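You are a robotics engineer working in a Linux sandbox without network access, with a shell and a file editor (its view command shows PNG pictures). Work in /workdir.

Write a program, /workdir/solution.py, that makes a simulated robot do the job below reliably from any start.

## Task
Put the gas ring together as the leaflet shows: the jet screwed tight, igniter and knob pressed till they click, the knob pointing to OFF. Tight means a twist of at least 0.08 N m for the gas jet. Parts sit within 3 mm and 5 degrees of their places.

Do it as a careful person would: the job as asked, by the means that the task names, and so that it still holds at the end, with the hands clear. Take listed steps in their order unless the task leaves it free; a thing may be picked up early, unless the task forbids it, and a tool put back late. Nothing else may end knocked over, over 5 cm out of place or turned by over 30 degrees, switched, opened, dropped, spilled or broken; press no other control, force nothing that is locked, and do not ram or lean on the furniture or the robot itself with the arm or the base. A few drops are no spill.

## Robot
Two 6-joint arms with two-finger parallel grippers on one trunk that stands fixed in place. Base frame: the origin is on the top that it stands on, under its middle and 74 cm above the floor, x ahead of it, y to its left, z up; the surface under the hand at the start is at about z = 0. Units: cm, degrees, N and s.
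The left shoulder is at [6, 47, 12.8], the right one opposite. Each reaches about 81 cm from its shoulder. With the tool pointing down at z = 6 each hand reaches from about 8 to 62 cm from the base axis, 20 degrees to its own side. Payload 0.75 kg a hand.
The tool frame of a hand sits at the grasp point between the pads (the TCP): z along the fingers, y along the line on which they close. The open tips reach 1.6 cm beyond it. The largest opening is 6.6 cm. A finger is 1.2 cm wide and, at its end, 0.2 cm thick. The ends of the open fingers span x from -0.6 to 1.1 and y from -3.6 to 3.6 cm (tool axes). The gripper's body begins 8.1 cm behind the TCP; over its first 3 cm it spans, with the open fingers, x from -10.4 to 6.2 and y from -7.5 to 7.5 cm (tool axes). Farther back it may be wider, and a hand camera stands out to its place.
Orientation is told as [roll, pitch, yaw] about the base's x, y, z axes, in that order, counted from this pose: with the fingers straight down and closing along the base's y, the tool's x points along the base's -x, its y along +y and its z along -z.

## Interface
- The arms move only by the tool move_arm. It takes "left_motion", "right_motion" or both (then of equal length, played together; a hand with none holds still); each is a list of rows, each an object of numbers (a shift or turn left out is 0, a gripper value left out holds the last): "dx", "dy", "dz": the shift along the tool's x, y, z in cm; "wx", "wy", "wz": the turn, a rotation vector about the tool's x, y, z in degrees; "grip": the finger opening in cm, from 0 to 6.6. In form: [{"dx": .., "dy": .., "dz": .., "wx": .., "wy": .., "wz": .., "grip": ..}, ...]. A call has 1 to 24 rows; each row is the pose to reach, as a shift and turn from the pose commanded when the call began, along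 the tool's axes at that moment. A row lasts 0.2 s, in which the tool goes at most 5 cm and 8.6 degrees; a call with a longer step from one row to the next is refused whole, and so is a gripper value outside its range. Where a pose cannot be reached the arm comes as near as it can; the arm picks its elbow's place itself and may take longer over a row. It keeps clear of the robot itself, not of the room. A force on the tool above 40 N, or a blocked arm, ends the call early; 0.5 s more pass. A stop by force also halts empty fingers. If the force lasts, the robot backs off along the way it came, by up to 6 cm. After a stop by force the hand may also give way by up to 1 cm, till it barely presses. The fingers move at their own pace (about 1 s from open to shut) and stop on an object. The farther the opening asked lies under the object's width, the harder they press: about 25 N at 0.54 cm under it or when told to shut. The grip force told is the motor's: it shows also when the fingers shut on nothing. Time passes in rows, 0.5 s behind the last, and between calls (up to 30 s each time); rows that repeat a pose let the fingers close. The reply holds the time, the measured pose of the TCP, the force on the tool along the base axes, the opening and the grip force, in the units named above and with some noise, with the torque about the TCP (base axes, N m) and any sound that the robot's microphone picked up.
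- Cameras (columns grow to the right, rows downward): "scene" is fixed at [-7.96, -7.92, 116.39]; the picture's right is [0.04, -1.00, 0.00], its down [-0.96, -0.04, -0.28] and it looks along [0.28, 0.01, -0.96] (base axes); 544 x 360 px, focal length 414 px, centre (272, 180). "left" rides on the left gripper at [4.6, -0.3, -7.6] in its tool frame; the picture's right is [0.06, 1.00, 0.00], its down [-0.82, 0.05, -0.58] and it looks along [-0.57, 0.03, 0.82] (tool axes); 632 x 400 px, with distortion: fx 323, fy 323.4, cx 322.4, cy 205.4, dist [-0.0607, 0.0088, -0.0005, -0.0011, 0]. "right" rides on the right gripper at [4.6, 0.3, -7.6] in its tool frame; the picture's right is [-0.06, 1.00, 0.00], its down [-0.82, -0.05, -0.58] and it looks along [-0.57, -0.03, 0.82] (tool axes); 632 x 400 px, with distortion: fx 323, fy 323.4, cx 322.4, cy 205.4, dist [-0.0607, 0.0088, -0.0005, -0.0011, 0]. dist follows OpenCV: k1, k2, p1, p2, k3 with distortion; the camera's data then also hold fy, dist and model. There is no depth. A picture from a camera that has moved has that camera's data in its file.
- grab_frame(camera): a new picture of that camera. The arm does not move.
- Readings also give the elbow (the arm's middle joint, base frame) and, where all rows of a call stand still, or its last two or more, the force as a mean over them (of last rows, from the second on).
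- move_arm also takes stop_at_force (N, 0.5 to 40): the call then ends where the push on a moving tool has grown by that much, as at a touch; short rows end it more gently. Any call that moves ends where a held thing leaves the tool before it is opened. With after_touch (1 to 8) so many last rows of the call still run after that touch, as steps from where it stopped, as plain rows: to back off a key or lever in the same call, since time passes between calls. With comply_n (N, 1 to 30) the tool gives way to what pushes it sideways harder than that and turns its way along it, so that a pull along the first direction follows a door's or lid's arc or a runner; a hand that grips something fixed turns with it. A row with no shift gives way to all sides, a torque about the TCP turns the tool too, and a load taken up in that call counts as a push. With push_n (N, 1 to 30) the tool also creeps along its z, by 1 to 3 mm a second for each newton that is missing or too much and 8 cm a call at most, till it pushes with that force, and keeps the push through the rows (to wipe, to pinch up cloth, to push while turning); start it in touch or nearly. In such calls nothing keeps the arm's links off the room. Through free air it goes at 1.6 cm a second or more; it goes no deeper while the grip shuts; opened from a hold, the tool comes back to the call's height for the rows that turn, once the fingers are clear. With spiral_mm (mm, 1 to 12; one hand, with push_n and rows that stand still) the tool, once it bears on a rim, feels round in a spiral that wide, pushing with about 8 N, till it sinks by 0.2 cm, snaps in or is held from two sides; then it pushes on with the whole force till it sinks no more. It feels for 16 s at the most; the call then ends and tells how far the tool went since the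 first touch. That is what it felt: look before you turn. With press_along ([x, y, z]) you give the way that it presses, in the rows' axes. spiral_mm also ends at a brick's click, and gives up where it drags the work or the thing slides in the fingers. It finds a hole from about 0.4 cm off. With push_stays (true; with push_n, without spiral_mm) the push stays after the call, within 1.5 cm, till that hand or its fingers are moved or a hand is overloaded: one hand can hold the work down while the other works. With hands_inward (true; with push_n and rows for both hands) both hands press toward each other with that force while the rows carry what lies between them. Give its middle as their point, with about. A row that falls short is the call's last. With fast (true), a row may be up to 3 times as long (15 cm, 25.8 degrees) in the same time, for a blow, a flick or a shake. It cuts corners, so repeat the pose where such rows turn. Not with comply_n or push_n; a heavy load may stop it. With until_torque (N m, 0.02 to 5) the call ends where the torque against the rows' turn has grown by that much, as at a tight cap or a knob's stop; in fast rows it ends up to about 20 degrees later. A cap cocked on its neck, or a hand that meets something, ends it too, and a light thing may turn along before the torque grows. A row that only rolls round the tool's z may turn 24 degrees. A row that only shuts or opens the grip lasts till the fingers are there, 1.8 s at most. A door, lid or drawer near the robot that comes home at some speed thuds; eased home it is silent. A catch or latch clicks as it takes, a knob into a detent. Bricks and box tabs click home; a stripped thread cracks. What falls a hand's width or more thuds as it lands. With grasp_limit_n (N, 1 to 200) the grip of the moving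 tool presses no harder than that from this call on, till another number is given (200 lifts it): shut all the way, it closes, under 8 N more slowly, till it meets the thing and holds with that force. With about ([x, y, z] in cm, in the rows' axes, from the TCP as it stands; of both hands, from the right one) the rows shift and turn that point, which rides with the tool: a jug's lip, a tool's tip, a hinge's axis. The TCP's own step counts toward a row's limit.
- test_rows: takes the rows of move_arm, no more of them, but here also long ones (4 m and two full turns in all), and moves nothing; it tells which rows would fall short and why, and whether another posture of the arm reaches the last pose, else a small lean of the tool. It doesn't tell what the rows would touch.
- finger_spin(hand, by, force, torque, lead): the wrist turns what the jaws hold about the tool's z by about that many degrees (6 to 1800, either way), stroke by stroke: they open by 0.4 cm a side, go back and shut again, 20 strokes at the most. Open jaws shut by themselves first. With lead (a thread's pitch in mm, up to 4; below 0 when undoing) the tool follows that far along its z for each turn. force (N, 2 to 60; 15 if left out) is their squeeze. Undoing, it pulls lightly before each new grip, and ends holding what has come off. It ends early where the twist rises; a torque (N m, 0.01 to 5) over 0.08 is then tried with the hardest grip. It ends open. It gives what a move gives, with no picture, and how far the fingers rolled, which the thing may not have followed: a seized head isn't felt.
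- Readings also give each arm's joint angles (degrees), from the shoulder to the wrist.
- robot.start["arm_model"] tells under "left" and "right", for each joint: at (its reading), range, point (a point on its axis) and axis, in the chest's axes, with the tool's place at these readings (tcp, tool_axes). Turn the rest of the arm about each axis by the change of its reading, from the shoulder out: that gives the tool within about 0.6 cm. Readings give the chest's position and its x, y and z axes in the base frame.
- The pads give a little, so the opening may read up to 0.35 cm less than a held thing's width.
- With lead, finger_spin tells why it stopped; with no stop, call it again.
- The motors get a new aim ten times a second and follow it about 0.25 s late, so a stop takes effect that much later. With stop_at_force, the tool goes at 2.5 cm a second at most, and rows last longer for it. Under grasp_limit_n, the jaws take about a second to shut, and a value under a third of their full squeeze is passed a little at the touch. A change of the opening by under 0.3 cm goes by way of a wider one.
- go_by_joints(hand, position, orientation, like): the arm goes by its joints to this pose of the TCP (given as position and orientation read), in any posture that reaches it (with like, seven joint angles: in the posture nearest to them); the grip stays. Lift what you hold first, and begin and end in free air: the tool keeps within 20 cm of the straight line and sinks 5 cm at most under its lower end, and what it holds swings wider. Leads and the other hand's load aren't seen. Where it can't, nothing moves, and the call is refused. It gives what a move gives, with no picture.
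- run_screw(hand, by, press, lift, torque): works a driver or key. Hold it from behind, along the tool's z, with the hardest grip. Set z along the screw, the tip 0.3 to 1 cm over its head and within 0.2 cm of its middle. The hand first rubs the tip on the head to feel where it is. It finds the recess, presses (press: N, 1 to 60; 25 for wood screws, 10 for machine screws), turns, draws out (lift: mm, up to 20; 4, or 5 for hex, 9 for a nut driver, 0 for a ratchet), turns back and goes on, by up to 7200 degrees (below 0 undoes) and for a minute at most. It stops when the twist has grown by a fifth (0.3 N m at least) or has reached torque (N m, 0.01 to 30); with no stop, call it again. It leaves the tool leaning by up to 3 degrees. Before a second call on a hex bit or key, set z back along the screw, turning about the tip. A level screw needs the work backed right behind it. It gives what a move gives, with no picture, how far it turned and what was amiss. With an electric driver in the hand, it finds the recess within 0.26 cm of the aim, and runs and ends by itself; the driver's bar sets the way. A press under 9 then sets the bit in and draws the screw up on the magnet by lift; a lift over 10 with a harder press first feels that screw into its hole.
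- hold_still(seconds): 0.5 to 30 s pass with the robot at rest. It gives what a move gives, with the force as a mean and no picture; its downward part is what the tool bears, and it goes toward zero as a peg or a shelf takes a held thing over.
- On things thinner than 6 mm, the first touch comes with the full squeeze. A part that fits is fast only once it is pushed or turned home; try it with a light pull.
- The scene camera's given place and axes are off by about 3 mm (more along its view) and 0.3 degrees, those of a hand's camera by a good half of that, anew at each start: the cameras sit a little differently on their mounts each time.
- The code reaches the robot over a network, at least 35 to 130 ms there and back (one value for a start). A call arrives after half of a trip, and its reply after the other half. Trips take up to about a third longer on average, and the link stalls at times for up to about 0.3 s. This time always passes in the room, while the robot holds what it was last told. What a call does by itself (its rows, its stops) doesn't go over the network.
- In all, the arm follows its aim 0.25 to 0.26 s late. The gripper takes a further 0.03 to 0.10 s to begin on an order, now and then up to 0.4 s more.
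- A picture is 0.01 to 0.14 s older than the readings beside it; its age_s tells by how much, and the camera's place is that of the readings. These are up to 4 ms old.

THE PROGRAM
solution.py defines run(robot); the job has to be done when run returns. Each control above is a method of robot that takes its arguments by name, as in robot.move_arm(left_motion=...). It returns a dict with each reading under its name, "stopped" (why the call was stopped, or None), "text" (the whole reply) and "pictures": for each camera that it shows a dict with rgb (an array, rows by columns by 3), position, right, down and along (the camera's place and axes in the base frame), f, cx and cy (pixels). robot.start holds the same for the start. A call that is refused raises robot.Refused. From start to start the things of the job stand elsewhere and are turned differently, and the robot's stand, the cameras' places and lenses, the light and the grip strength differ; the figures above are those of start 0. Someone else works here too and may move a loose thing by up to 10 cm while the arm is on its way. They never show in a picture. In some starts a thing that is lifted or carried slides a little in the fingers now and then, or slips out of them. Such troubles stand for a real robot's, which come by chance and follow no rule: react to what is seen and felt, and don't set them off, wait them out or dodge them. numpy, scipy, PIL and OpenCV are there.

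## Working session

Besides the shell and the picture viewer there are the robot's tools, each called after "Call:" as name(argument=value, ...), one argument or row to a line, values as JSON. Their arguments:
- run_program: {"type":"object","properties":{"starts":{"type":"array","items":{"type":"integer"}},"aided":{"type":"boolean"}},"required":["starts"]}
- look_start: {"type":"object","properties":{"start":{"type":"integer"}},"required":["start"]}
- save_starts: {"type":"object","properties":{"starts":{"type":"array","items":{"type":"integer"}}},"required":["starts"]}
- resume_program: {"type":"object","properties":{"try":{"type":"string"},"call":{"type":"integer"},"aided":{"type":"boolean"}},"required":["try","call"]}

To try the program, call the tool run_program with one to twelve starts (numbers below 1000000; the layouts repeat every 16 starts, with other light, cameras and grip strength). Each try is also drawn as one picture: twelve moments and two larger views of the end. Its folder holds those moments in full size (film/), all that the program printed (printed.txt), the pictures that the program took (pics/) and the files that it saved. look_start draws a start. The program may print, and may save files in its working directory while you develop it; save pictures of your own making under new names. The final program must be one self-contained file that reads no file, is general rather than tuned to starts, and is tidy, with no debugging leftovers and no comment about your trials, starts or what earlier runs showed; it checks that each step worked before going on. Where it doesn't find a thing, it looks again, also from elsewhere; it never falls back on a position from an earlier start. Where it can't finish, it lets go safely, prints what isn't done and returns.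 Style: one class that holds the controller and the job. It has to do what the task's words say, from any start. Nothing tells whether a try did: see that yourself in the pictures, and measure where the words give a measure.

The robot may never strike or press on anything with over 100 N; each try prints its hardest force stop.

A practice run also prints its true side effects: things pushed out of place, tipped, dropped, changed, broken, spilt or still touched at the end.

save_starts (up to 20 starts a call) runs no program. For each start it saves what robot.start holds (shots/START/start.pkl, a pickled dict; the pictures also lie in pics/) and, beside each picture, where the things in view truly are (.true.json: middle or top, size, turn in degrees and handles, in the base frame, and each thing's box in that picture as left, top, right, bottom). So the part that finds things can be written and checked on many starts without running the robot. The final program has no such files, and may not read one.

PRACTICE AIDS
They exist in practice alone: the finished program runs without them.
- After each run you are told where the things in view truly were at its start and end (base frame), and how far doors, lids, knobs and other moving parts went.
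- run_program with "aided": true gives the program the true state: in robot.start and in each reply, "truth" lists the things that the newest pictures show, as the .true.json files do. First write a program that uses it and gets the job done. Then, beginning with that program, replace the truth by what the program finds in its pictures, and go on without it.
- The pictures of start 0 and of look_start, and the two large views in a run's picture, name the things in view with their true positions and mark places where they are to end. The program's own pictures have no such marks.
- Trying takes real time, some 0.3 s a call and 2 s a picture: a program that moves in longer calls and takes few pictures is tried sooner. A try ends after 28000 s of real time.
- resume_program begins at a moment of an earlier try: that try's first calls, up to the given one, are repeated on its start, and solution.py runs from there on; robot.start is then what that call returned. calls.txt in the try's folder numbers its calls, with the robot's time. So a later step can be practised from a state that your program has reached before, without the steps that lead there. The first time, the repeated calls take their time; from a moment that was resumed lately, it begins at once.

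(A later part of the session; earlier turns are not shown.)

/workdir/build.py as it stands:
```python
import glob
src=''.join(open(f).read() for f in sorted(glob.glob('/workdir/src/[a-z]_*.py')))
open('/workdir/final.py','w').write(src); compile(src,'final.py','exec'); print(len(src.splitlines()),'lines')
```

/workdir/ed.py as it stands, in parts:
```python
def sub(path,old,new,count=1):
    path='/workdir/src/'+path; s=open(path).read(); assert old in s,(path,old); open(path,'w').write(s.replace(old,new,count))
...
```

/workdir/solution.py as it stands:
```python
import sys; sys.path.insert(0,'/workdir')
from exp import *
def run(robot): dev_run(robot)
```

```bash
cd /workdir && ls && python build.py && wc final.py && diff final.py final_053.py
```

```text
B.pkl
R.pkl
__pycache__
ba0.pkl
ba0.py
baseP.pkl
basefits2.pkl
bound.pkl
bound2.pkl
build.py
dev.py
dev_solution.py
ds.py
e1.py
e2.py
e3.py
e_sink.py
ed.py
exp.py
exp2.py
final.py
final_035.py
final_039.py
final_043.py
final_049.py
final_052.py
final_053.py
hooks.json
knob.pkl
layouts.pkl
lib0.py
lib1.py
mont.py
mount.pkl
pics
runs
rv.py
shapefit.py
shots
solution.py
src
src_044
src_049
src_053
src_bak1
start0
summ.sh
t1.py
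t10.py
t11.py
t12.py
t13.py
t14.py
t15.py
t16.py
t17.py
t18.py
t19.py
t2.py
t20.py
t21.py
t22.py
t23.py
t24.py
t25.py
t26.py
t27.py
t28.py
t29.py
t3.py
t30.py
t31.py
t32.py
t33.py
t34.py
t35.py
t36.py
t37.py
t38.py
t39.py
t4.py
t40.py
t41.py
t42.py
t43.py
t44.py
t45.py
t46.py
t47.py
t48.py
t49.py
t5.py
t50.py
t51.py
t52.py
t53.py
t54.py
t55.py
t56.py
t57.py
t58.py
t59.py
t6.py
t60.py
t61.py
t62.py
t63.py
t64.py
t65.py
t66.py
t67.py
t68.py
t69.py
t7.py
t70.py
t71.py
t72.py
t73.py
t74.py
t75.py
t76.py
t77.py
t78.py
t79.py
t8.py
t80.py
t81.py
t82.py
t83.py
t84.py
t85.py
t86.py
t87.py
t88.py
t89.py
t9.py
t90.py
t91.py
t92.py
t93.py
t94.py
t95.py
t96.py
t97.py
t98.py
v
2220 lines
  2220  14960 120811 final.py
2103d2102
<         self.relax(hand, 0.1)
```

```bash
cd /workdir && echo '{}' > hooks.json && cp final.py solution.py && wc -l src/* && cat src/h_job.py | sed -n 1,330p
```

```text
   288 src/a_geom.py
    67 src/b_kin.py
   170 src/c_models.py
   117 src/d_vision.py
   103 src/d_world.py
   192 src/d_xfind.py
   300 src/e_ctrl.py
   223 src/f_plan.py
   131 src/g_see.py
   308 src/g_survey.py
   317 src/h_job.py
     4 src/z_run.py
  2220 total

    # ------------------------------------------------------------ taking and leaving parts

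    def approach(self, name, plan, level=None):
        """Brings the open fingers round the part, and looks at it twice on the way.
        With level, the part is known to stand with these axes."""
        hand, T = plan.hand, self.places[name] @ plan.tool
        up = self.way_up(T)
        self.travel(hand, shifted(T, HOVER * up), plan.hold.opening)
        for height, distance in ((1.9, 1.3), (0, 0.4)):
            fit = self.fit_near(name, self.places[name], [self.look(hand)], distance, (0.3, 0.3, 0.12, *[0.1 if level else 2] * 2, 3))
            if fit.quality < 0.4:
                raise Trouble("the %s is not where it was" % name)
            self.places[name] = fit.T
            goal = shifted(fit.T @ plan.tool, height * up)
            free = self.glide(hand, goal, 1.0 if height else 0.5) and (self.short_of(hand, goal) < 0.45 or self.force(hand)[2] < 4)
            if free:
                self.steer(hand, goal, plan.hold.pad, 0.08, 0.4 if height else 0.12, 3)
            if not free or self.short_of(hand, goal) > 0.6:
                raise Trouble("the %s hand met something on its way down" % hand)

    def shut_on(self, hand, grip):
        """Shuts the fingers. True if they stop at the width of this grip; else they open again."""
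        if abs(self.set_grip(hand, 0) + 0.13 - grip.width) < 0.3 + 0.02 * grip.width:
            return True
        self.set_grip(hand, grip.opening)
        return False

    def pick(self, name, plan):
        """Grips the part, lifts it and sees how it sits in the fingers."""
        hand, grip = plan.hand, plan.hold
        self.tried.append((hand, (self.places[name] @ plan.tool)[:3, 1]))
        self.approach(name, plan)
        if not self.shut_on(hand, grip):
            raise Trouble("the fingers did not close on the %s" % name)
        origin = self.places.pop(name)
        in_tool = inverse(self.tool(hand)) @ origin
        in_tool[1, 3] -= apply(in_tool @ plan.tool, grip.pad)[1]
        self.load[hand] = Record(name=name, hold=grip, in_tool=in_tool, origin=origin, base=None)
        self.handled.add(name)
        if not self.glide(hand, shifted(self.tool(hand), 3 * EZ)):
            raise Trouble("the %s did not come up" % name)
        self.measure_load(hand, self.look(hand))

    def lower(self, hand, goal):
        """Goes down to the tool pose goal in short steps, with a lead for the elbow, which sticks.
        Returns how far above the goal the hand has come to rest."""
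        aim, unloaded = max(self.short_of(hand, goal) - 0.65, -0.15), self.force(hand)[2]
        going = self.glide(hand, nudged(shifted(goal, aim * EZ), 0.25 * jacobian(hand, self.joints(hand))[:, 2]), 0.3)
        while going and self.short_of(hand, goal) - aim < (0.3 if self.force(hand)[2] > unloaded + 3 else 0.5) and aim > -0.1:
            step = min(0.35, aim + 0.15)
            going, aim = self.push(hand, step), aim - step
        return self.short_of(hand, goal)

    def withdraw(self, hand, height=3.5):
        """Takes the hand up and off what lies between its fingers; at the end of its reach, by the shoulder alone."""
        if self.command_known[hand]:
            T, q = self.tool(hand), self.joints(hand)
            straight = self.line(hand, shifted(T, height * self.way_up(T)))
            self.follow(hand, straight or [q + np.eye(6)[1] * height / jacobian(hand, q)[2, 1]])
        else:
            self.push(hand, -height - 0.5, 1.0)
            self.relax(hand)

    def release(self, hand):
        """Opens the fingers and takes them off the part, without pulling at one that has clicked."""
        if self.command_known[hand]:
            self.relax(hand, 0.2 if self.load[hand].name in self.clicked else 0)
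        load, self.load[hand] = self.load[hand], None
        self.places[load.name] = self.tool(hand) @ load.in_tool
        self.set_grip(hand, min(load.hold.width + 0.8, WIDE))
        self.withdraw(hand)

    def bring(self, hand, goals, height):
        """Carries the held part to that height over the best of the goals. Returns the pose that it is to have there."""
        load = self.load[hand]
        ending = self.plan_ending(hand, load.name, inverse(load.in_tool), load.hold, goals)
        if ending is None:
            raise Trouble("the %s cannot be set down as it is held" % load.name)
        self.travel(hand, shifted(ending.pose @ inverse(load.in_tool), height * EZ))
        return ending.pose

    def set_down(self, hand, goals):
        """Sets the held part down in a free place."""
        load, place = self.load[hand], self.bring(hand, goals, 2.8)
        self.measure_load(hand, self.look(hand))
        goal = place @ inverse(load.in_tool)
        self.glide(hand, shifted(goal, 0.7 * EZ))
        self.lower(hand, shifted(goal, -0.6 * EZ))
        self.release(hand)

    # ------------------------------------------------------------ fitting parts

    def seat(self, name):
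        return self.base @ pose(PARTS[name].seat)

    def offset(self, name, T=None):
        """How far the part is from its seat: sideways, in height, in tilt and in turn."""
        off = inverse(self.seat(name)) @ (self.places[name] if T is None else T)
        turn = 0 if PARTS[name].round else min(abs(wrap(heading(off[:2, 0]) - turn)) for turn in PARTS[name].turns)
        return Record(aside=np.linalg.norm(apply(off, PARTS[name].middle)[:2]), above=off[2, 3], tilt=tilt_of(off), turn=turn)

    def levelled(self, name):
        """The pose of a part that sits in its seat, freed of the errors in height and tilt."""
        off = inverse(self.seat(name)) @ self.places[name]
        return self.seat(name) @ on_table((*apply(off, PARTS[name].middle)[:2], heading(off[:2, 0])))

    def in_place(self, name):
        off = self.offset(name)
        if name in CLICKING:
            return name in self.clicked and off.aside < 0.5 and off.turn < 3.5
        return off.aside < 0.22 and off.above < LOOSE.get(name, 0) + 0.22 and off.tilt < (6 if name == JET else 3.5) and off.turn < 3.2

    def see_both(self, hand):
        """Measures the held part and the base in one picture. Returns the base's pose as it shows there;
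        where the part has come to hide it, the base is taken to stand where it was last seen."""
        load, view = self.load[hand], self.look(hand)
        self.measure_load(hand, view)
        seen = self.measure_base(view)
        load.base = load.base if seen is None else seen
        if load.base is None and load.name != BOWL:
            raise Trouble("the base does not show")
        return self.base if load.base is None else load.base

    def line_up(self, hand, on_base):
        """Steers the held part to just above the mouth of its seat. Returns the tool's pose with the part at on_base."""
        load, entry = self.load[hand], PARTS[self.load[hand].name].entry
        first, last = ((0.75, 0.14), (0.45, 0.09)) if self.laden(hand) else ((0.65, 0.08), (0.3, 0.05))
        for height, within in (first, last, last, last):
            target = self.see_both(hand) @ on_base
            goal, miss = target @ inverse(load.in_tool), difference(self.tool(hand) @ load.in_tool, target)
            if miss[2] > entry + height + 0.6 or np.linalg.norm(miss[3:5]) > 1.5 or np.linalg.norm(miss[:2]) > 0.5:
                self.glide(hand, shifted(goal, (entry + height + 0.2) * EZ))
            there = self.steer(hand, shifted(goal, (entry + height) * EZ), load.in_tool[:3, 3], within, 0.2)
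            if there and height < 0.5 and np.linalg.norm(miss[:2]) < 0.3:
                break
        return goal

    def feel_for_seat(self, hand, force):
        """Lets the part, which bears on a rim, feel round for its way down. A search that runs out leaves the arm under strain."""
        down = -self.command[hand][2, :3]
        if self.play(hand, [self.command[hand]] * 2, push_n=force, spiral_mm=4, press_along=down.tolist()):
            self.relax(hand)

    def press_home(self, hand, on_base):
        """Lowers the held part into its seat. True if it has clicked there, or is seen to sit."""
        load = self.load[hand]
        name, goal = load.name, shifted(self.line_up(hand, on_base), LOOSE.get(load.name, 0) * EZ)
        self.clicked.discard(name)
        if self.lower(hand, goal) > PARTS[name].home and name not in self.clicked:
            if np.linalg.norm(difference(self.tool(hand) @ load.in_tool, goal @ load.in_tool)[:2]) > 0.55:
                return False
            self.feel_for_seat(hand, 5)
        if name in CLICKING:
            for _ in range(5):
                if name in self.clicked or self.short_of(hand, goal) > 0.35 or not self.push(hand, 0.25):
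                    break
            return name in self.clicked
        seen = self.see_both(hand)
        off = self.offset(name, self.base @ inverse(seen) @ self.tool(hand) @ load.in_tool)
        lowest = off.above - FOOT * np.radians(off.tilt) if name == SUPPORT and off.aside < 0.3 and off.tilt < 4 else off.above
        return off.aside < (0.35 if name == JET else 0.45) and lowest < LOOSE.get(name, 0) + PARTS[name].home + 0.03

    def insert(self, hand):
        """Carries the held part to the base and puts it into its seat."""
        name, entry = self.load[hand].name, PARTS[self.load[hand].name].entry
        aim = self.seat(name)
        if name in GUIDES:
            aim = shifted(aim, 0.5 * (self.places[GUIDES[name]] - aim)[:3, 3] * (1, 1, 0))
        on_base = inverse(self.base) @ self.bring(hand, [aim], entry + 2.3)
        for _ in range(3):
            if self.press_home(hand, on_base):
                self.release(hand)
                self.inspect(name, [self.look(hand)])
                if name == BOWL:
                    self.locate(name)
                return
            self.withdraw(hand, entry + 1.0)
        raise Trouble("the %s does not go into its seat" % name)

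    def carry(self, name):
        """Takes the part to its seat or, where one grip cannot do that, to a better place. With each go, more awkward grips will do."""
        start, seat, limit = self.grounded(name), self.seat(name), 8.5 + 1.5 * min(self.goes, 6)
        self.places[name] = (self.places[name] + start) / 2
        plan = self.plan_move(name, start, [seat], limit=8.5)
        detour = None if plan else self.plan_detour(name, start, seat, limit + 0.5)
        plan = plan or detour or self.plan_move(name, start, [seat], limit=limit + 9.5)
        if plan is None:
            raise Trouble("the %s cannot be gripped where it lies" % name)
        self.pick(name, plan)
        if detour:
            self.set_down(plan.hand, [plan.goal])
        else:
            self.insert(plan.hand)

    def twist_jet(self, hand, degrees, step, **options):
        """One stroke: the wrist winds back, the fingers centre and shut on the jet, turn and open.
        Returns how far they turned, and whether the torque stopped them."""
        if not self.command_known[hand]:
            self.relax(hand)
        self.roll(hand, SIDE[hand] * self.joints(hand)[5] - STROKE / 2, 23)
        T = self.tool(hand)
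        self.steer(hand, shifted(T, apply(self.places[JET], SPINNING.point) - apply(T, SPINNING.pad)), SPINNING.pad, 0.1, 0.15, 3)
        self.relax(hand, 0.1)
        if not self.shut_on(hand, SPINNING):
            raise Trouble("the fingers did not close on the gas jet")
        before = self.joints(hand)[5]
        held = not self.roll(hand, degrees, step, **options)
        self.set_grip(hand, SPINNING.width + 1.0)
        return abs(self.joints(hand)[5] - before), held

    def screw_jet(self):
        """Turns the jet, which rests on its stub, until it withstands the twist in one fresh grip after another.
        A stop by torque swings the wrist back a little, so the last strokes have none. True if the jet is then seen to be down."""
        above = np.clip(self.offset(JET).above, 0, LOOSE[JET])
        self.places[JET] = shifted(self.seat(JET), above * EZ)
        plan = self.plan_move(JET, self.places[JET], [self.places[JET]], [SPINNING], 25)
        if plan is None:
            raise Trouble("no hand can stand over the gas jet")
        hand, firm, held, done = plan.hand, 0, False, 0.0
        self.approach(JET, plan, True)
        top = self.places[JET]
        for _ in range(20):
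            if held:
                degrees, held = self.twist_jet(hand, 24, 6, until_torque=TIGHT)
                firm = firm + 1 if held else 0
            else:
                degrees, held = self.twist_jet(hand, STROKE, 12, until_torque=0.06)
            done += degrees
            self.places[JET] = shifted(top, -min(LOOSE[JET] * done / THREAD, above) * EZ)
            if firm >= (2 if done > 0.9 * THREAD else 4):
                break
        for _ in range(2):
            self.twist_jet(hand, 15, 7.5)
        self.withdraw(hand)
        self.inspect(JET, [self.look(hand)])
        return firm >= 2 and self.offset(JET).above < 0.2

    # ------------------------------------------------------------ the job

    def attempt(self, step, *arguments):
        """Runs a step. Returns its result, or None if it ran into trouble."""
        try:
            return step(*arguments)
        except (Trouble, self.robot.Refused) as trouble:
            self.trouble = str(trouble)
            return None

    def put_aside(self, hand):
        """Frees the hand: it puts what it holds back where it was, or in a spare place."""
        load = self.load[hand]
        self.attempt(self.withdraw, hand, 2.0)
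        if self.load[hand] and not self.over_base(load.origin):
            self.attempt(self.set_down, hand, [load.origin])
        if self.load[hand]:
            turns = [turned(EZ, turn) for turn in range(0, 360, 360 if PARTS[load.name].round else 30)]
            self.attempt(self.set_down, hand, [spot @ T for spot in itertools.islice(self.spare_places(load.name), 12) for T in turns])
        if self.load[hand]:
            self.attempt(self.relax, hand)
            self.attempt(self.lower, hand, shifted(self.tool(hand), -self.tool(hand)[2, 3] * EZ))
        if self.load[hand]:
            self.attempt(self.release, hand)

    def recover(self):
        for hand in HANDS:
            if self.load[hand]:
                self.put_aside(hand)
            elif self.gap(hand, [self.joints(hand)], self.carried(hand), self.obstacles()) < 1.2:
                self.attempt(self.withdraw, hand)
        if self.base_lost:
            self.attempt(self.find_base_again)

    def try_part(self, name):
        """One go at a step of the leaflet. True if the step is then done."""
        self.locate(name)
        if not self.in_place(name):
            self.carry(name)
        return self.in_place(name) and (name != JET or self.screw_jet())

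    def assemble(self, name):
        self.tried, self.searches = [], 0
        for self.goes in range(14):
            if self.attempt(self.try_part, name):
                self.fitted.add(name)
                self.places[name] = self.levelled(name)
                return True
            self.recover()
        return False

    def get_ready(self):
        self.find_base()
        self.calibrate()
        self.survey()
        return True

    def still_in_place(self, name):
        self.locate(name)
        return self.in_place(name)

    def undone(self):
        return [name for name in PARTS if name not in self.fitted]

    def work_through(self):
        """Takes the open steps in the leaflet's order; that of a part which pops loose is open again. True if none is left."""
        for _ in range(len(PARTS) + 4):
            if not self.undone() or not self.assemble(self.undone()[0]):
                break
        return not self.undone()

    def run(self):
        if any(self.attempt(self.get_ready) for _ in range(3)) and self.work_through():
            self.fitted -= {name for name in (COVER, SUPPORT) if not self.attempt(self.still_in_place, name)}
            self.work_through()
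        for hand in HANDS:
            self.attempt(self.park, hand)
        undone = self.undone()
        print("Not fitted: %s (%s)." % (", ".join(undone), self.trouble) if undone else "The gas ring is put together.")
```

```bash
cd /workdir && python - <<'E'
from ed import sub
sub('h_job.py','"""One stroke: the wrist winds back, the fingers centre and shut on the jet, turn and open.\n','"""One stroke: the wrist winds back; the fingers centre, shut on the jet with the arm free of strain, turn and open.\n')
E
python build.py && cp final.py solution.py && cp final.py final_056.py && rm -rf src_056 && cp -r src src_056 && python -c "import solution; print('ok')" && awk 'length>140' solution.py | wc -l && sed -n 1,60p solution.py && grep -n "^class \|^def " solution.py | wc -l && grep -n "^class " solution.py && grep -n "open(\|print(\|pickle\|truth\|import " solution.py
```

```text
2220 lines
ok
0
"""Puts a gas ring together with two arms: jet, drip bowl, igniter, burner body, flame crown, cover, pan support and knob.

The parts and the base are found by matching their shapes to the edges in the hands' pictures. Units are cm, degrees and N.
"""

import itertools
import re
from types import SimpleNamespace as Record

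import cv2
import numpy as np
from scipy.optimize import least_squares
from scipy.spatial import ConvexHull
from scipy.spatial.distance import cdist
from scipy.spatial.transform import Rotation

# ---------------------------------------------------------------- poses (4 x 4, cm)

EX, EY, EZ = np.eye(3)
TOOL_DOWN = np.diag([-1.0, 1.0, -1.0])


def unit(v):
    v = np.asarray(v, float)
    return v / np.maximum(np.linalg.norm(v, axis=-1, keepdims=True), 1e-12)


def pose(position=(0, 0, 0), axes=None):
    T = np.eye(4)
    T[:3, 3] = position
    if axes is not None:
        T[:3, :3] = axes
    return T


def rotation(vector):
    """Matrix of a rotation vector given in degrees."""
    return cv2.Rodrigues(np.radians(np.asarray(vector, float)))[0]


def rotation_vector(R):
    return Rotation.from_matrix(R[:3, :3]).as_rotvec(degrees=True)


def turned(axis, degrees):
    return pose(axes=rotation(np.asarray(axis) * degrees))


def on_table(place):
    """The pose of something that stands on the table at (x, y, turn)."""
    return pose((place[0], place[1], 0), rotation(place[2] * EZ))


def inverse(T):
    return pose(-T[:3, :3].T @ T[:3, 3], T[:3, :3].T)


def apply(T, points):
    return np.asarray(points, float) @ T[:3, :3].T + T[:3, 3]

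81
940:class Trouble(Exception):
944:class GasRingFitter:
6:import itertools
7:import re
8:from types import SimpleNamespace as Record
10:import cv2
11:import numpy as np
12:from scipy.optimize import least_squares
13:from scipy.spatial import ConvexHull
14:from scipy.spatial.distance import cdist
15:from scipy.spatial.transform import Rotation
2216:        print("Not fitted: %s (%s)." % (", ".join(undone), self.trouble) if undone else "The gas ring is put together.")
```

Call:
run_program(
  starts=[1016,1017,1018,1019,1020,1021,1022,1023],
)

```text
start 1016: the program ran to its end; ended at 635 s after 452 calls; force stops 0; side effects: none; picture: runs/056_start1016/film.png
truly, at the start (base frame, cm): gas ring base middle [28.3, -6.3, 3.8], turned -92.0 degrees; drip bowl middle [38.8, -46.9, 1.9], turned -108.0 degrees; burner body middle [20.8, -49.1, 2.7], turned -143.0 degrees; flame crown middle [24.2, -31.4, 1.7], turned 24.0 degrees; burner cover middle [14.1, -25.3, 1.4], turned 18.0 degrees; pan support middle [36.9, 30.0, 2.9], turned 22.0 degrees; gas jet middle [32.8, 10.2, 0.9], turned -135.0 degrees; igniter middle [19.7, 34.7, 2.7], turned 175.0 degrees; control knob middle [10.9, 14.4, 1.2], turned 71.0 degrees; blue board middle [28.7, -38.0, 0.5], turned -87.0 degrees; leaflet middle [56.4, -4.9, 13.3], turned -90.0 degrees; blue board middle [29.7, 24.6, 1.0], turned -90.0 degrees
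truly, at the end (base frame, cm): gas ring base middle [28.3, -6.3, 3.8], turned -92.0 degrees; drip bowl middle [30.0, -6.4, 5.5], turned -92.0 degrees; burner body middle [30.0, -6.4, 6.3], turned -69.0 degrees; flame crown middle [30.1, -6.5, 8.1], turned 22.0 degrees; burner cover middle [30.1, -6.5, 8.8], turned 62.0 degrees; pan support middle [30.0, -6.4, 8.4], turned -2.0 degrees; igniter middle [26.3, -6.2, 6.4], turned -105.0 degrees; control knob middle [17.5, -5.9, 7.4], turned -95.0 degrees; blue board middle [28.7, -38.0, 0.5], turned -87.0 degrees; blue board middle [29.7, 24.6, 1.0], turned -90.0 degrees; leaflet middle [56.4, -4.9, 13.3], turned -90.0 degrees
The gas ring is put together.

start 1017: the program ran to its end; ended at 1504 s after 864 calls; force stops 0; side effects: none; picture: runs/056_start1017/film.png
truly, at the start (base frame, cm): gas ring base middle [35.0, -6.0, 3.8], turned -90.0 degrees; drip bowl middle [45.1, -46.2, 1.9], turned 129.0 degrees; burner body middle [25.4, -26.9, 2.7], turned 12.0 degrees; flame crown middle [9.6, -14.6, 0.7], turned 157.0 degrees; burner cover middle [20.4, -40.9, 0.9], turned 11.0 degrees; pan support middle [43.6, 26.2, 3.4], turned -16.0 degrees; gas jet middle [20.5, 16.7, 1.9], turned 140.0 degrees; control knob middle [25.6, 34.8, 2.2], turned 53.0 degrees; blue board middle [37.2, -35.9, 0.5], turned -77.0 degrees; blue board middle [36.8, 24.6, 1.0], turned -100.0 degrees; leaflet middle [60.5, -6.0, 13.3], turned -90.0 degrees
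truly, at the end (base frame, cm): gas ring base middle [35.0, -6.0, 3.8], turned -90.0 degrees; drip bowl middle [36.6, -5.9, 5.5], turned -89.0 degrees; flame crown middle [36.6, -6.0, 8.1], turned 142.0 degrees; burner cover middle [36.6, -6.0, 8.8], turned 116.0 degrees; pan support middle [36.7, -5.9, 8.4], turned 0.0 degrees; control knob middle [24.2, -6.0, 7.4], turned -91.0 degrees; blue board middle [37.1, -35.9, 0.5], turned -77.0 degrees; blue board middle [36.9, 24.6, 1.0], turned -100.0 degrees; leaflet middle [60.5, -6.0, 13.3], turned -90.0 degrees
The gas ring is put together.

start 1018: the program ran to its end; ended at 644 s after 462 calls; force stops 0; side effects: none; picture: runs/056_start1018/film.png
truly, at the start (base frame, cm): gas ring base middle [35.0, 4.0, 3.8], turned -90.0 degrees; drip bowl middle [32.5, -19.0, 1.9], turned 115.0 degrees; burner body middle [12.9, -25.9, 1.7], turned -110.0 degrees; flame crown middle [17.8, -15.1, 1.2], turned 168.0 degrees; burner cover middle [24.1, -40.9, 1.7], turned 100.0 degrees; pan support middle [39.4, 31.3, 3.4], turned -94.0 degrees; control knob middle [20.8, 43.7, 2.2], turned 178.0 degrees; blue board middle [33.8, -26.5, 0.5], turned -78.0 degrees; blue board middle [35.0, 32.6, 1.0], turned -94.0 degrees; leaflet middle [60.7, 0.1, 13.3], turned -89.0 degrees
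truly, at the end (base frame, cm): gas ring base middle [35.0, 4.0, 3.8], turned -90.0 degrees; drip bowl middle [36.7, 4.0, 5.5], turned -89.0 degrees; burner body middle [36.7, 4.0, 6.3], turned -98.0 degrees; flame crown middle [36.7, 4.1, 8.1], turned 123.0 degrees; burner cover middle [36.7, 4.0, 8.8], turned 70.0 degrees; pan support middle [36.8, 4.0, 8.4], turned -90.0 degrees; igniter middle [33.0, 4.0, 6.4], turned 158.0 degrees; control knob middle [24.2, 4.0, 7.4], turned -90.0 degrees; blue board middle [35.0, 32.6, 1.0], turned -94.0 degrees; blue board middle [33.8, -26.5, 0.5], turned -78.0 degrees
The gas ring is put together.

start 1019: the program ran to its end; ended at 597 s after 429 calls; force stops 0; side effects: none; picture: runs/056_start1019/film.png
truly, at the start (base frame, cm): gas ring base middle [33.7, -6.4, 3.8], turned -92.0 degrees; drip bowl middle [37.6, -30.0, 1.9], turned 99.0 degrees; burner body middle [30.9, -53.1, 1.7], turned -87.0 degrees; flame crown middle [19.9, -31.5, 1.6], turned 122.0 degrees; burner cover middle [22.5, -52.5, 0.9], turned -81.0 degrees; pan support middle [40.1, 26.2, 3.4], turned -99.0 degrees; control knob middle [25.2, 36.4, 2.2], turned 178.0 degrees; blue board middle [35.8, -35.9, 0.5], turned -83.0 degrees; blue board middle [35.8, 27.9, 1.0], turned -99.0 degrees; leaflet middle [60.5, -6.0, 13.3], turned -90.0 degrees
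truly, at the end (base frame, cm): gas ring base middle [33.7, -6.4, 3.8], turned -92.0 degrees; drip bowl middle [35.4, -6.5, 5.5], turned -92.0 degrees; burner body middle [35.4, -6.5, 6.3], turned -29.0 degrees; flame crown middle [35.4, -6.5, 8.1], turned -148.0 degrees; burner cover middle [35.4, -6.5, 8.8], turned 37.0 degrees; pan support middle [35.4, -6.4, 8.4], turned -92.0 degrees; igniter middle [31.7, -6.3, 6.4], turned -77.0 degrees; control knob middle [22.9, -5.9, 7.4], turned -92.0 degrees; blue board middle [35.8, -35.8, 0.5], turned -83.0 degrees; blue board middle [35.8, 27.9, 1.0], turned -99.0 degrees
The gas ring is put together.

start 1020: the program ran to its end; ended at 704 s after 490 calls; force stops 0; side effects: none; picture: runs/056_start1020/film.png
truly, at the start (base frame, cm): gas ring base middle [35.0, -1.0, 3.8], turned -90.0 degrees; drip bowl middle [39.6, -23.1, 1.9], turned -172.0 degrees; burner body middle [17.7, -29.0, 1.7], turned 60.0 degrees; flame crown middle [13.8, -14.2, 0.7], turned 19.0 degrees; burner cover middle [17.8, -38.3, 0.7], turned 21.0 degrees; pan support middle [36.0, 27.5, 3.4], turned 177.0 degrees; gas jet middle [17.8, 14.0, 0.9], turned -107.0 degrees; igniter middle [15.2, 2.3, 1.7], turned -3.0 degrees; control knob middle [25.0, 47.9, 1.2], turned -119.0 degrees; blue board middle [36.4, -29.6, 0.5], turned -81.0 degrees; blue board middle [33.8, 31.1, 1.0], turned -94.0 degrees; leaflet middle [61.5, -0.6, 13.3], turned -91.0 degrees
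truly, at the end (base frame, cm): gas ring base middle [35.0, -1.0, 3.8], turned -90.0 degrees; drip bowl middle [36.6, -1.1, 5.5], turned -89.0 degrees; burner body middle [36.7, -1.1, 6.3], turned 170.0 degrees; flame crown middle [36.6, -1.1, 8.1], turned -26.0 degrees; burner cover middle [36.7, -1.1, 8.8], turned -100.0 degrees; pan support middle [36.7, -1.0, 8.4], turned 180.0 degrees; igniter middle [33.0, -1.0, 6.4], turned -27.0 degrees; control knob middle [24.2, -1.0, 7.4], turned -90.0 degrees; blue board middle [33.8, 31.1, 1.0], turned -94.0 degrees; blue board middle [36.4, -29.6, 0.5], turned -81.0 degrees
The gas ring is put together.

start 1021: the program ran to its end; ended at 559 s after 425 calls; force stops 0; side effects: none; picture: runs/056_start1021/film.png
truly, at the start (base frame, cm): gas ring base middle [35.0, 9.0, 3.8], turned -90.0 degrees; drip bowl middle [45.2, -24.7, 1.9], turned -160.0 degrees; burner body middle [16.4, -21.5, 1.7], turned -100.0 degrees; flame crown middle [30.9, -32.6, 1.7], turned 114.0 degrees; burner cover middle [20.8, -7.4, 0.7], turned 176.0 degrees; pan support middle [40.9, 40.0, 3.4], turned -105.0 degrees; gas jet middle [15.6, 35.2, 0.9], turned 129.0 degrees; igniter middle [38.5, 26.2, 1.7], turned 139.0 degrees; control knob middle [22.4, 38.7, 2.2], turned -28.0 degrees; blue board middle [36.8, 42.1, 1.0], turned -105.0 degrees; blue board middle [36.5, -20.5, 0.5], turned -78.0 degrees; leaflet middle [60.5, 9.0, 13.3], turned -90.0 degrees
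truly, at the end (base frame, cm): gas ring base middle [35.0, 9.0, 3.8], turned -90.0 degrees; drip bowl middle [36.7, 9.1, 5.5], turned -90.0 degrees; burner body middle [36.8, 9.0, 6.3], turned 65.0 degrees; flame crown middle [36.8, 9.0, 8.1], turned -36.0 degrees; burner cover middle [36.8, 9.1, 8.8], turned -80.0 degrees; pan support middle [36.8, 9.1, 8.4], turned -90.0 degrees; igniter middle [33.0, 9.0, 6.4], turned 170.0 degrees; control knob middle [24.2, 9.0, 7.4], turned -89.0 degrees; blue board middle [36.8, 42.1, 1.0], turned -105.0 degrees; blue board middle [36.5, -20.5, 0.5], turned -78.0 degrees; leaflet middle [60.5, 9.0, 13.3], turned -90.0 degrees
The gas ring is put together.

start 1022: the program ran to its end; ended at 621 s after 431 calls; force stops 1, the hardest at 40 N; side effects: none; picture: runs/056_start1022/film.png
truly, at the start (base frame, cm): gas ring base middle [35.0, -5.8, 3.8], turned -92.0 degrees; drip bowl middle [48.5, -41.4, 1.9], turned 72.0 degrees; burner body middle [30.4, -28.8, 2.7], turned -75.0 degrees; flame crown middle [19.4, -35.7, 1.6], turned -128.0 degrees; burner cover middle [31.9, -47.1, 1.7], turned -63.0 degrees; pan support middle [41.5, 28.0, 2.9], turned -7.0 degrees; gas jet middle [39.9, 12.0, 1.9], turned 36.0 degrees; control knob middle [17.9, 37.7, 1.2], turned 41.0 degrees; blue board middle [35.4, -36.3, 0.5], turned -75.0 degrees; blue board middle [33.8, 24.4, 1.0], turned -106.0 degrees; leaflet middle [61.5, -5.5, 13.3], turned -92.0 degrees
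truly, at the end (base frame, cm): gas ring base middle [35.0, -5.8, 3.8], turned -92.0 degrees; drip bowl middle [36.7, -6.0, 5.5], turned -92.0 degrees; burner body middle [36.7, -5.9, 6.3], turned -60.0 degrees; flame crown middle [36.6, -6.0, 8.1], turned -26.0 degrees; burner cover middle [36.6, -6.0, 8.8], turned 10.0 degrees; pan support middle [36.8, -5.9, 8.4], turned -2.0 degrees; igniter middle [33.0, -5.8, 6.4], turned -74.0 degrees; control knob middle [24.2, -5.4, 7.4], turned -92.0 degrees; blue board middle [35.4, -36.3, 0.5], turned -75.0 degrees; blue board middle [33.8, 24.4, 1.0], turned -106.0 degrees
The gas ring is put together.

start 1023: the program ran to its end; ended at 813 s after 548 calls; force stops 0; side effects: none; picture: runs/056_start1023/film.png
truly, at the start (base frame, cm): gas ring base middle [33.8, 8.3, 3.8], turned -91.0 degrees; drip bowl middle [51.5, -28.3, 1.9], turned -38.0 degrees; burner body middle [17.8, -17.0, 1.7], turned -7.0 degrees; flame crown middle [29.8, -10.8, 1.7], turned 118.0 degrees; burner cover middle [24.6, -36.2, 1.7], turned -127.0 degrees; pan support middle [38.5, 36.2, 3.4], turned -99.0 degrees; gas jet middle [21.5, 28.6, 1.9], turned 129.0 degrees; control knob middle [15.7, 27.2, 1.2], turned 167.0 degrees; blue board middle [36.6, -22.2, 0.5], turned -81.0 degrees; blue board middle [34.2, 37.9, 1.0], turned -99.0 degrees; leaflet middle [61.2, 9.7, 13.3], turned -88.0 degrees
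truly, at the end (base frame, cm): gas ring base middle [33.8, 8.3, 3.8], turned -91.0 degrees; drip bowl middle [35.5, 8.3, 5.5], turned -92.0 degrees; burner body middle [35.5, 8.3, 6.3], turned 140.0 degrees; flame crown middle [35.5, 8.2, 8.1], turned 138.0 degrees; burner cover middle [35.5, 8.3, 8.8], turned -5.0 degrees; pan support middle [35.4, 8.2, 8.4], turned 179.0 degrees; igniter middle [31.8, 8.3, 6.4], turned 54.0 degrees; control knob middle [23.0, 8.4, 7.4], turned -91.0 degrees; blue board middle [34.2, 37.9, 1.0], turned -99.0 degrees; blue board middle [36.6, -22.2, 0.5], turned -81.0 degrees; leaflet middle [61.2, 9.7, 13.3], turned -88.0 degrees
The gas ring is put together.
```

```bash
cd /workdir && cmp solution.py final_056.py && echo same && ls runs/056_start1017 runs/056_start1017/film && ls runs/056_start1017/pics | wc -l && head -5 runs/056_start1017/calls.txt | cut -c1-250
```

```text
same
runs/056_start1017:
calls.txt
film
film.png
pics
printed.txt
solution.py

runs/056_start1017/film:
00_0s.png
01_36s.png
02_89s.png
03_155s.png
04_224s.png
05_354s.png
06_491s.png
07_762s.png
08_896s.png
09_1050s.png
10_1294s.png
11_1504s.png
568
1 0.8 s go_by_joints
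2 3.2 s move_arm
3 4.1 s go_by_joints
4 5.7 s move_arm
5 5.9 s grab_frame
```

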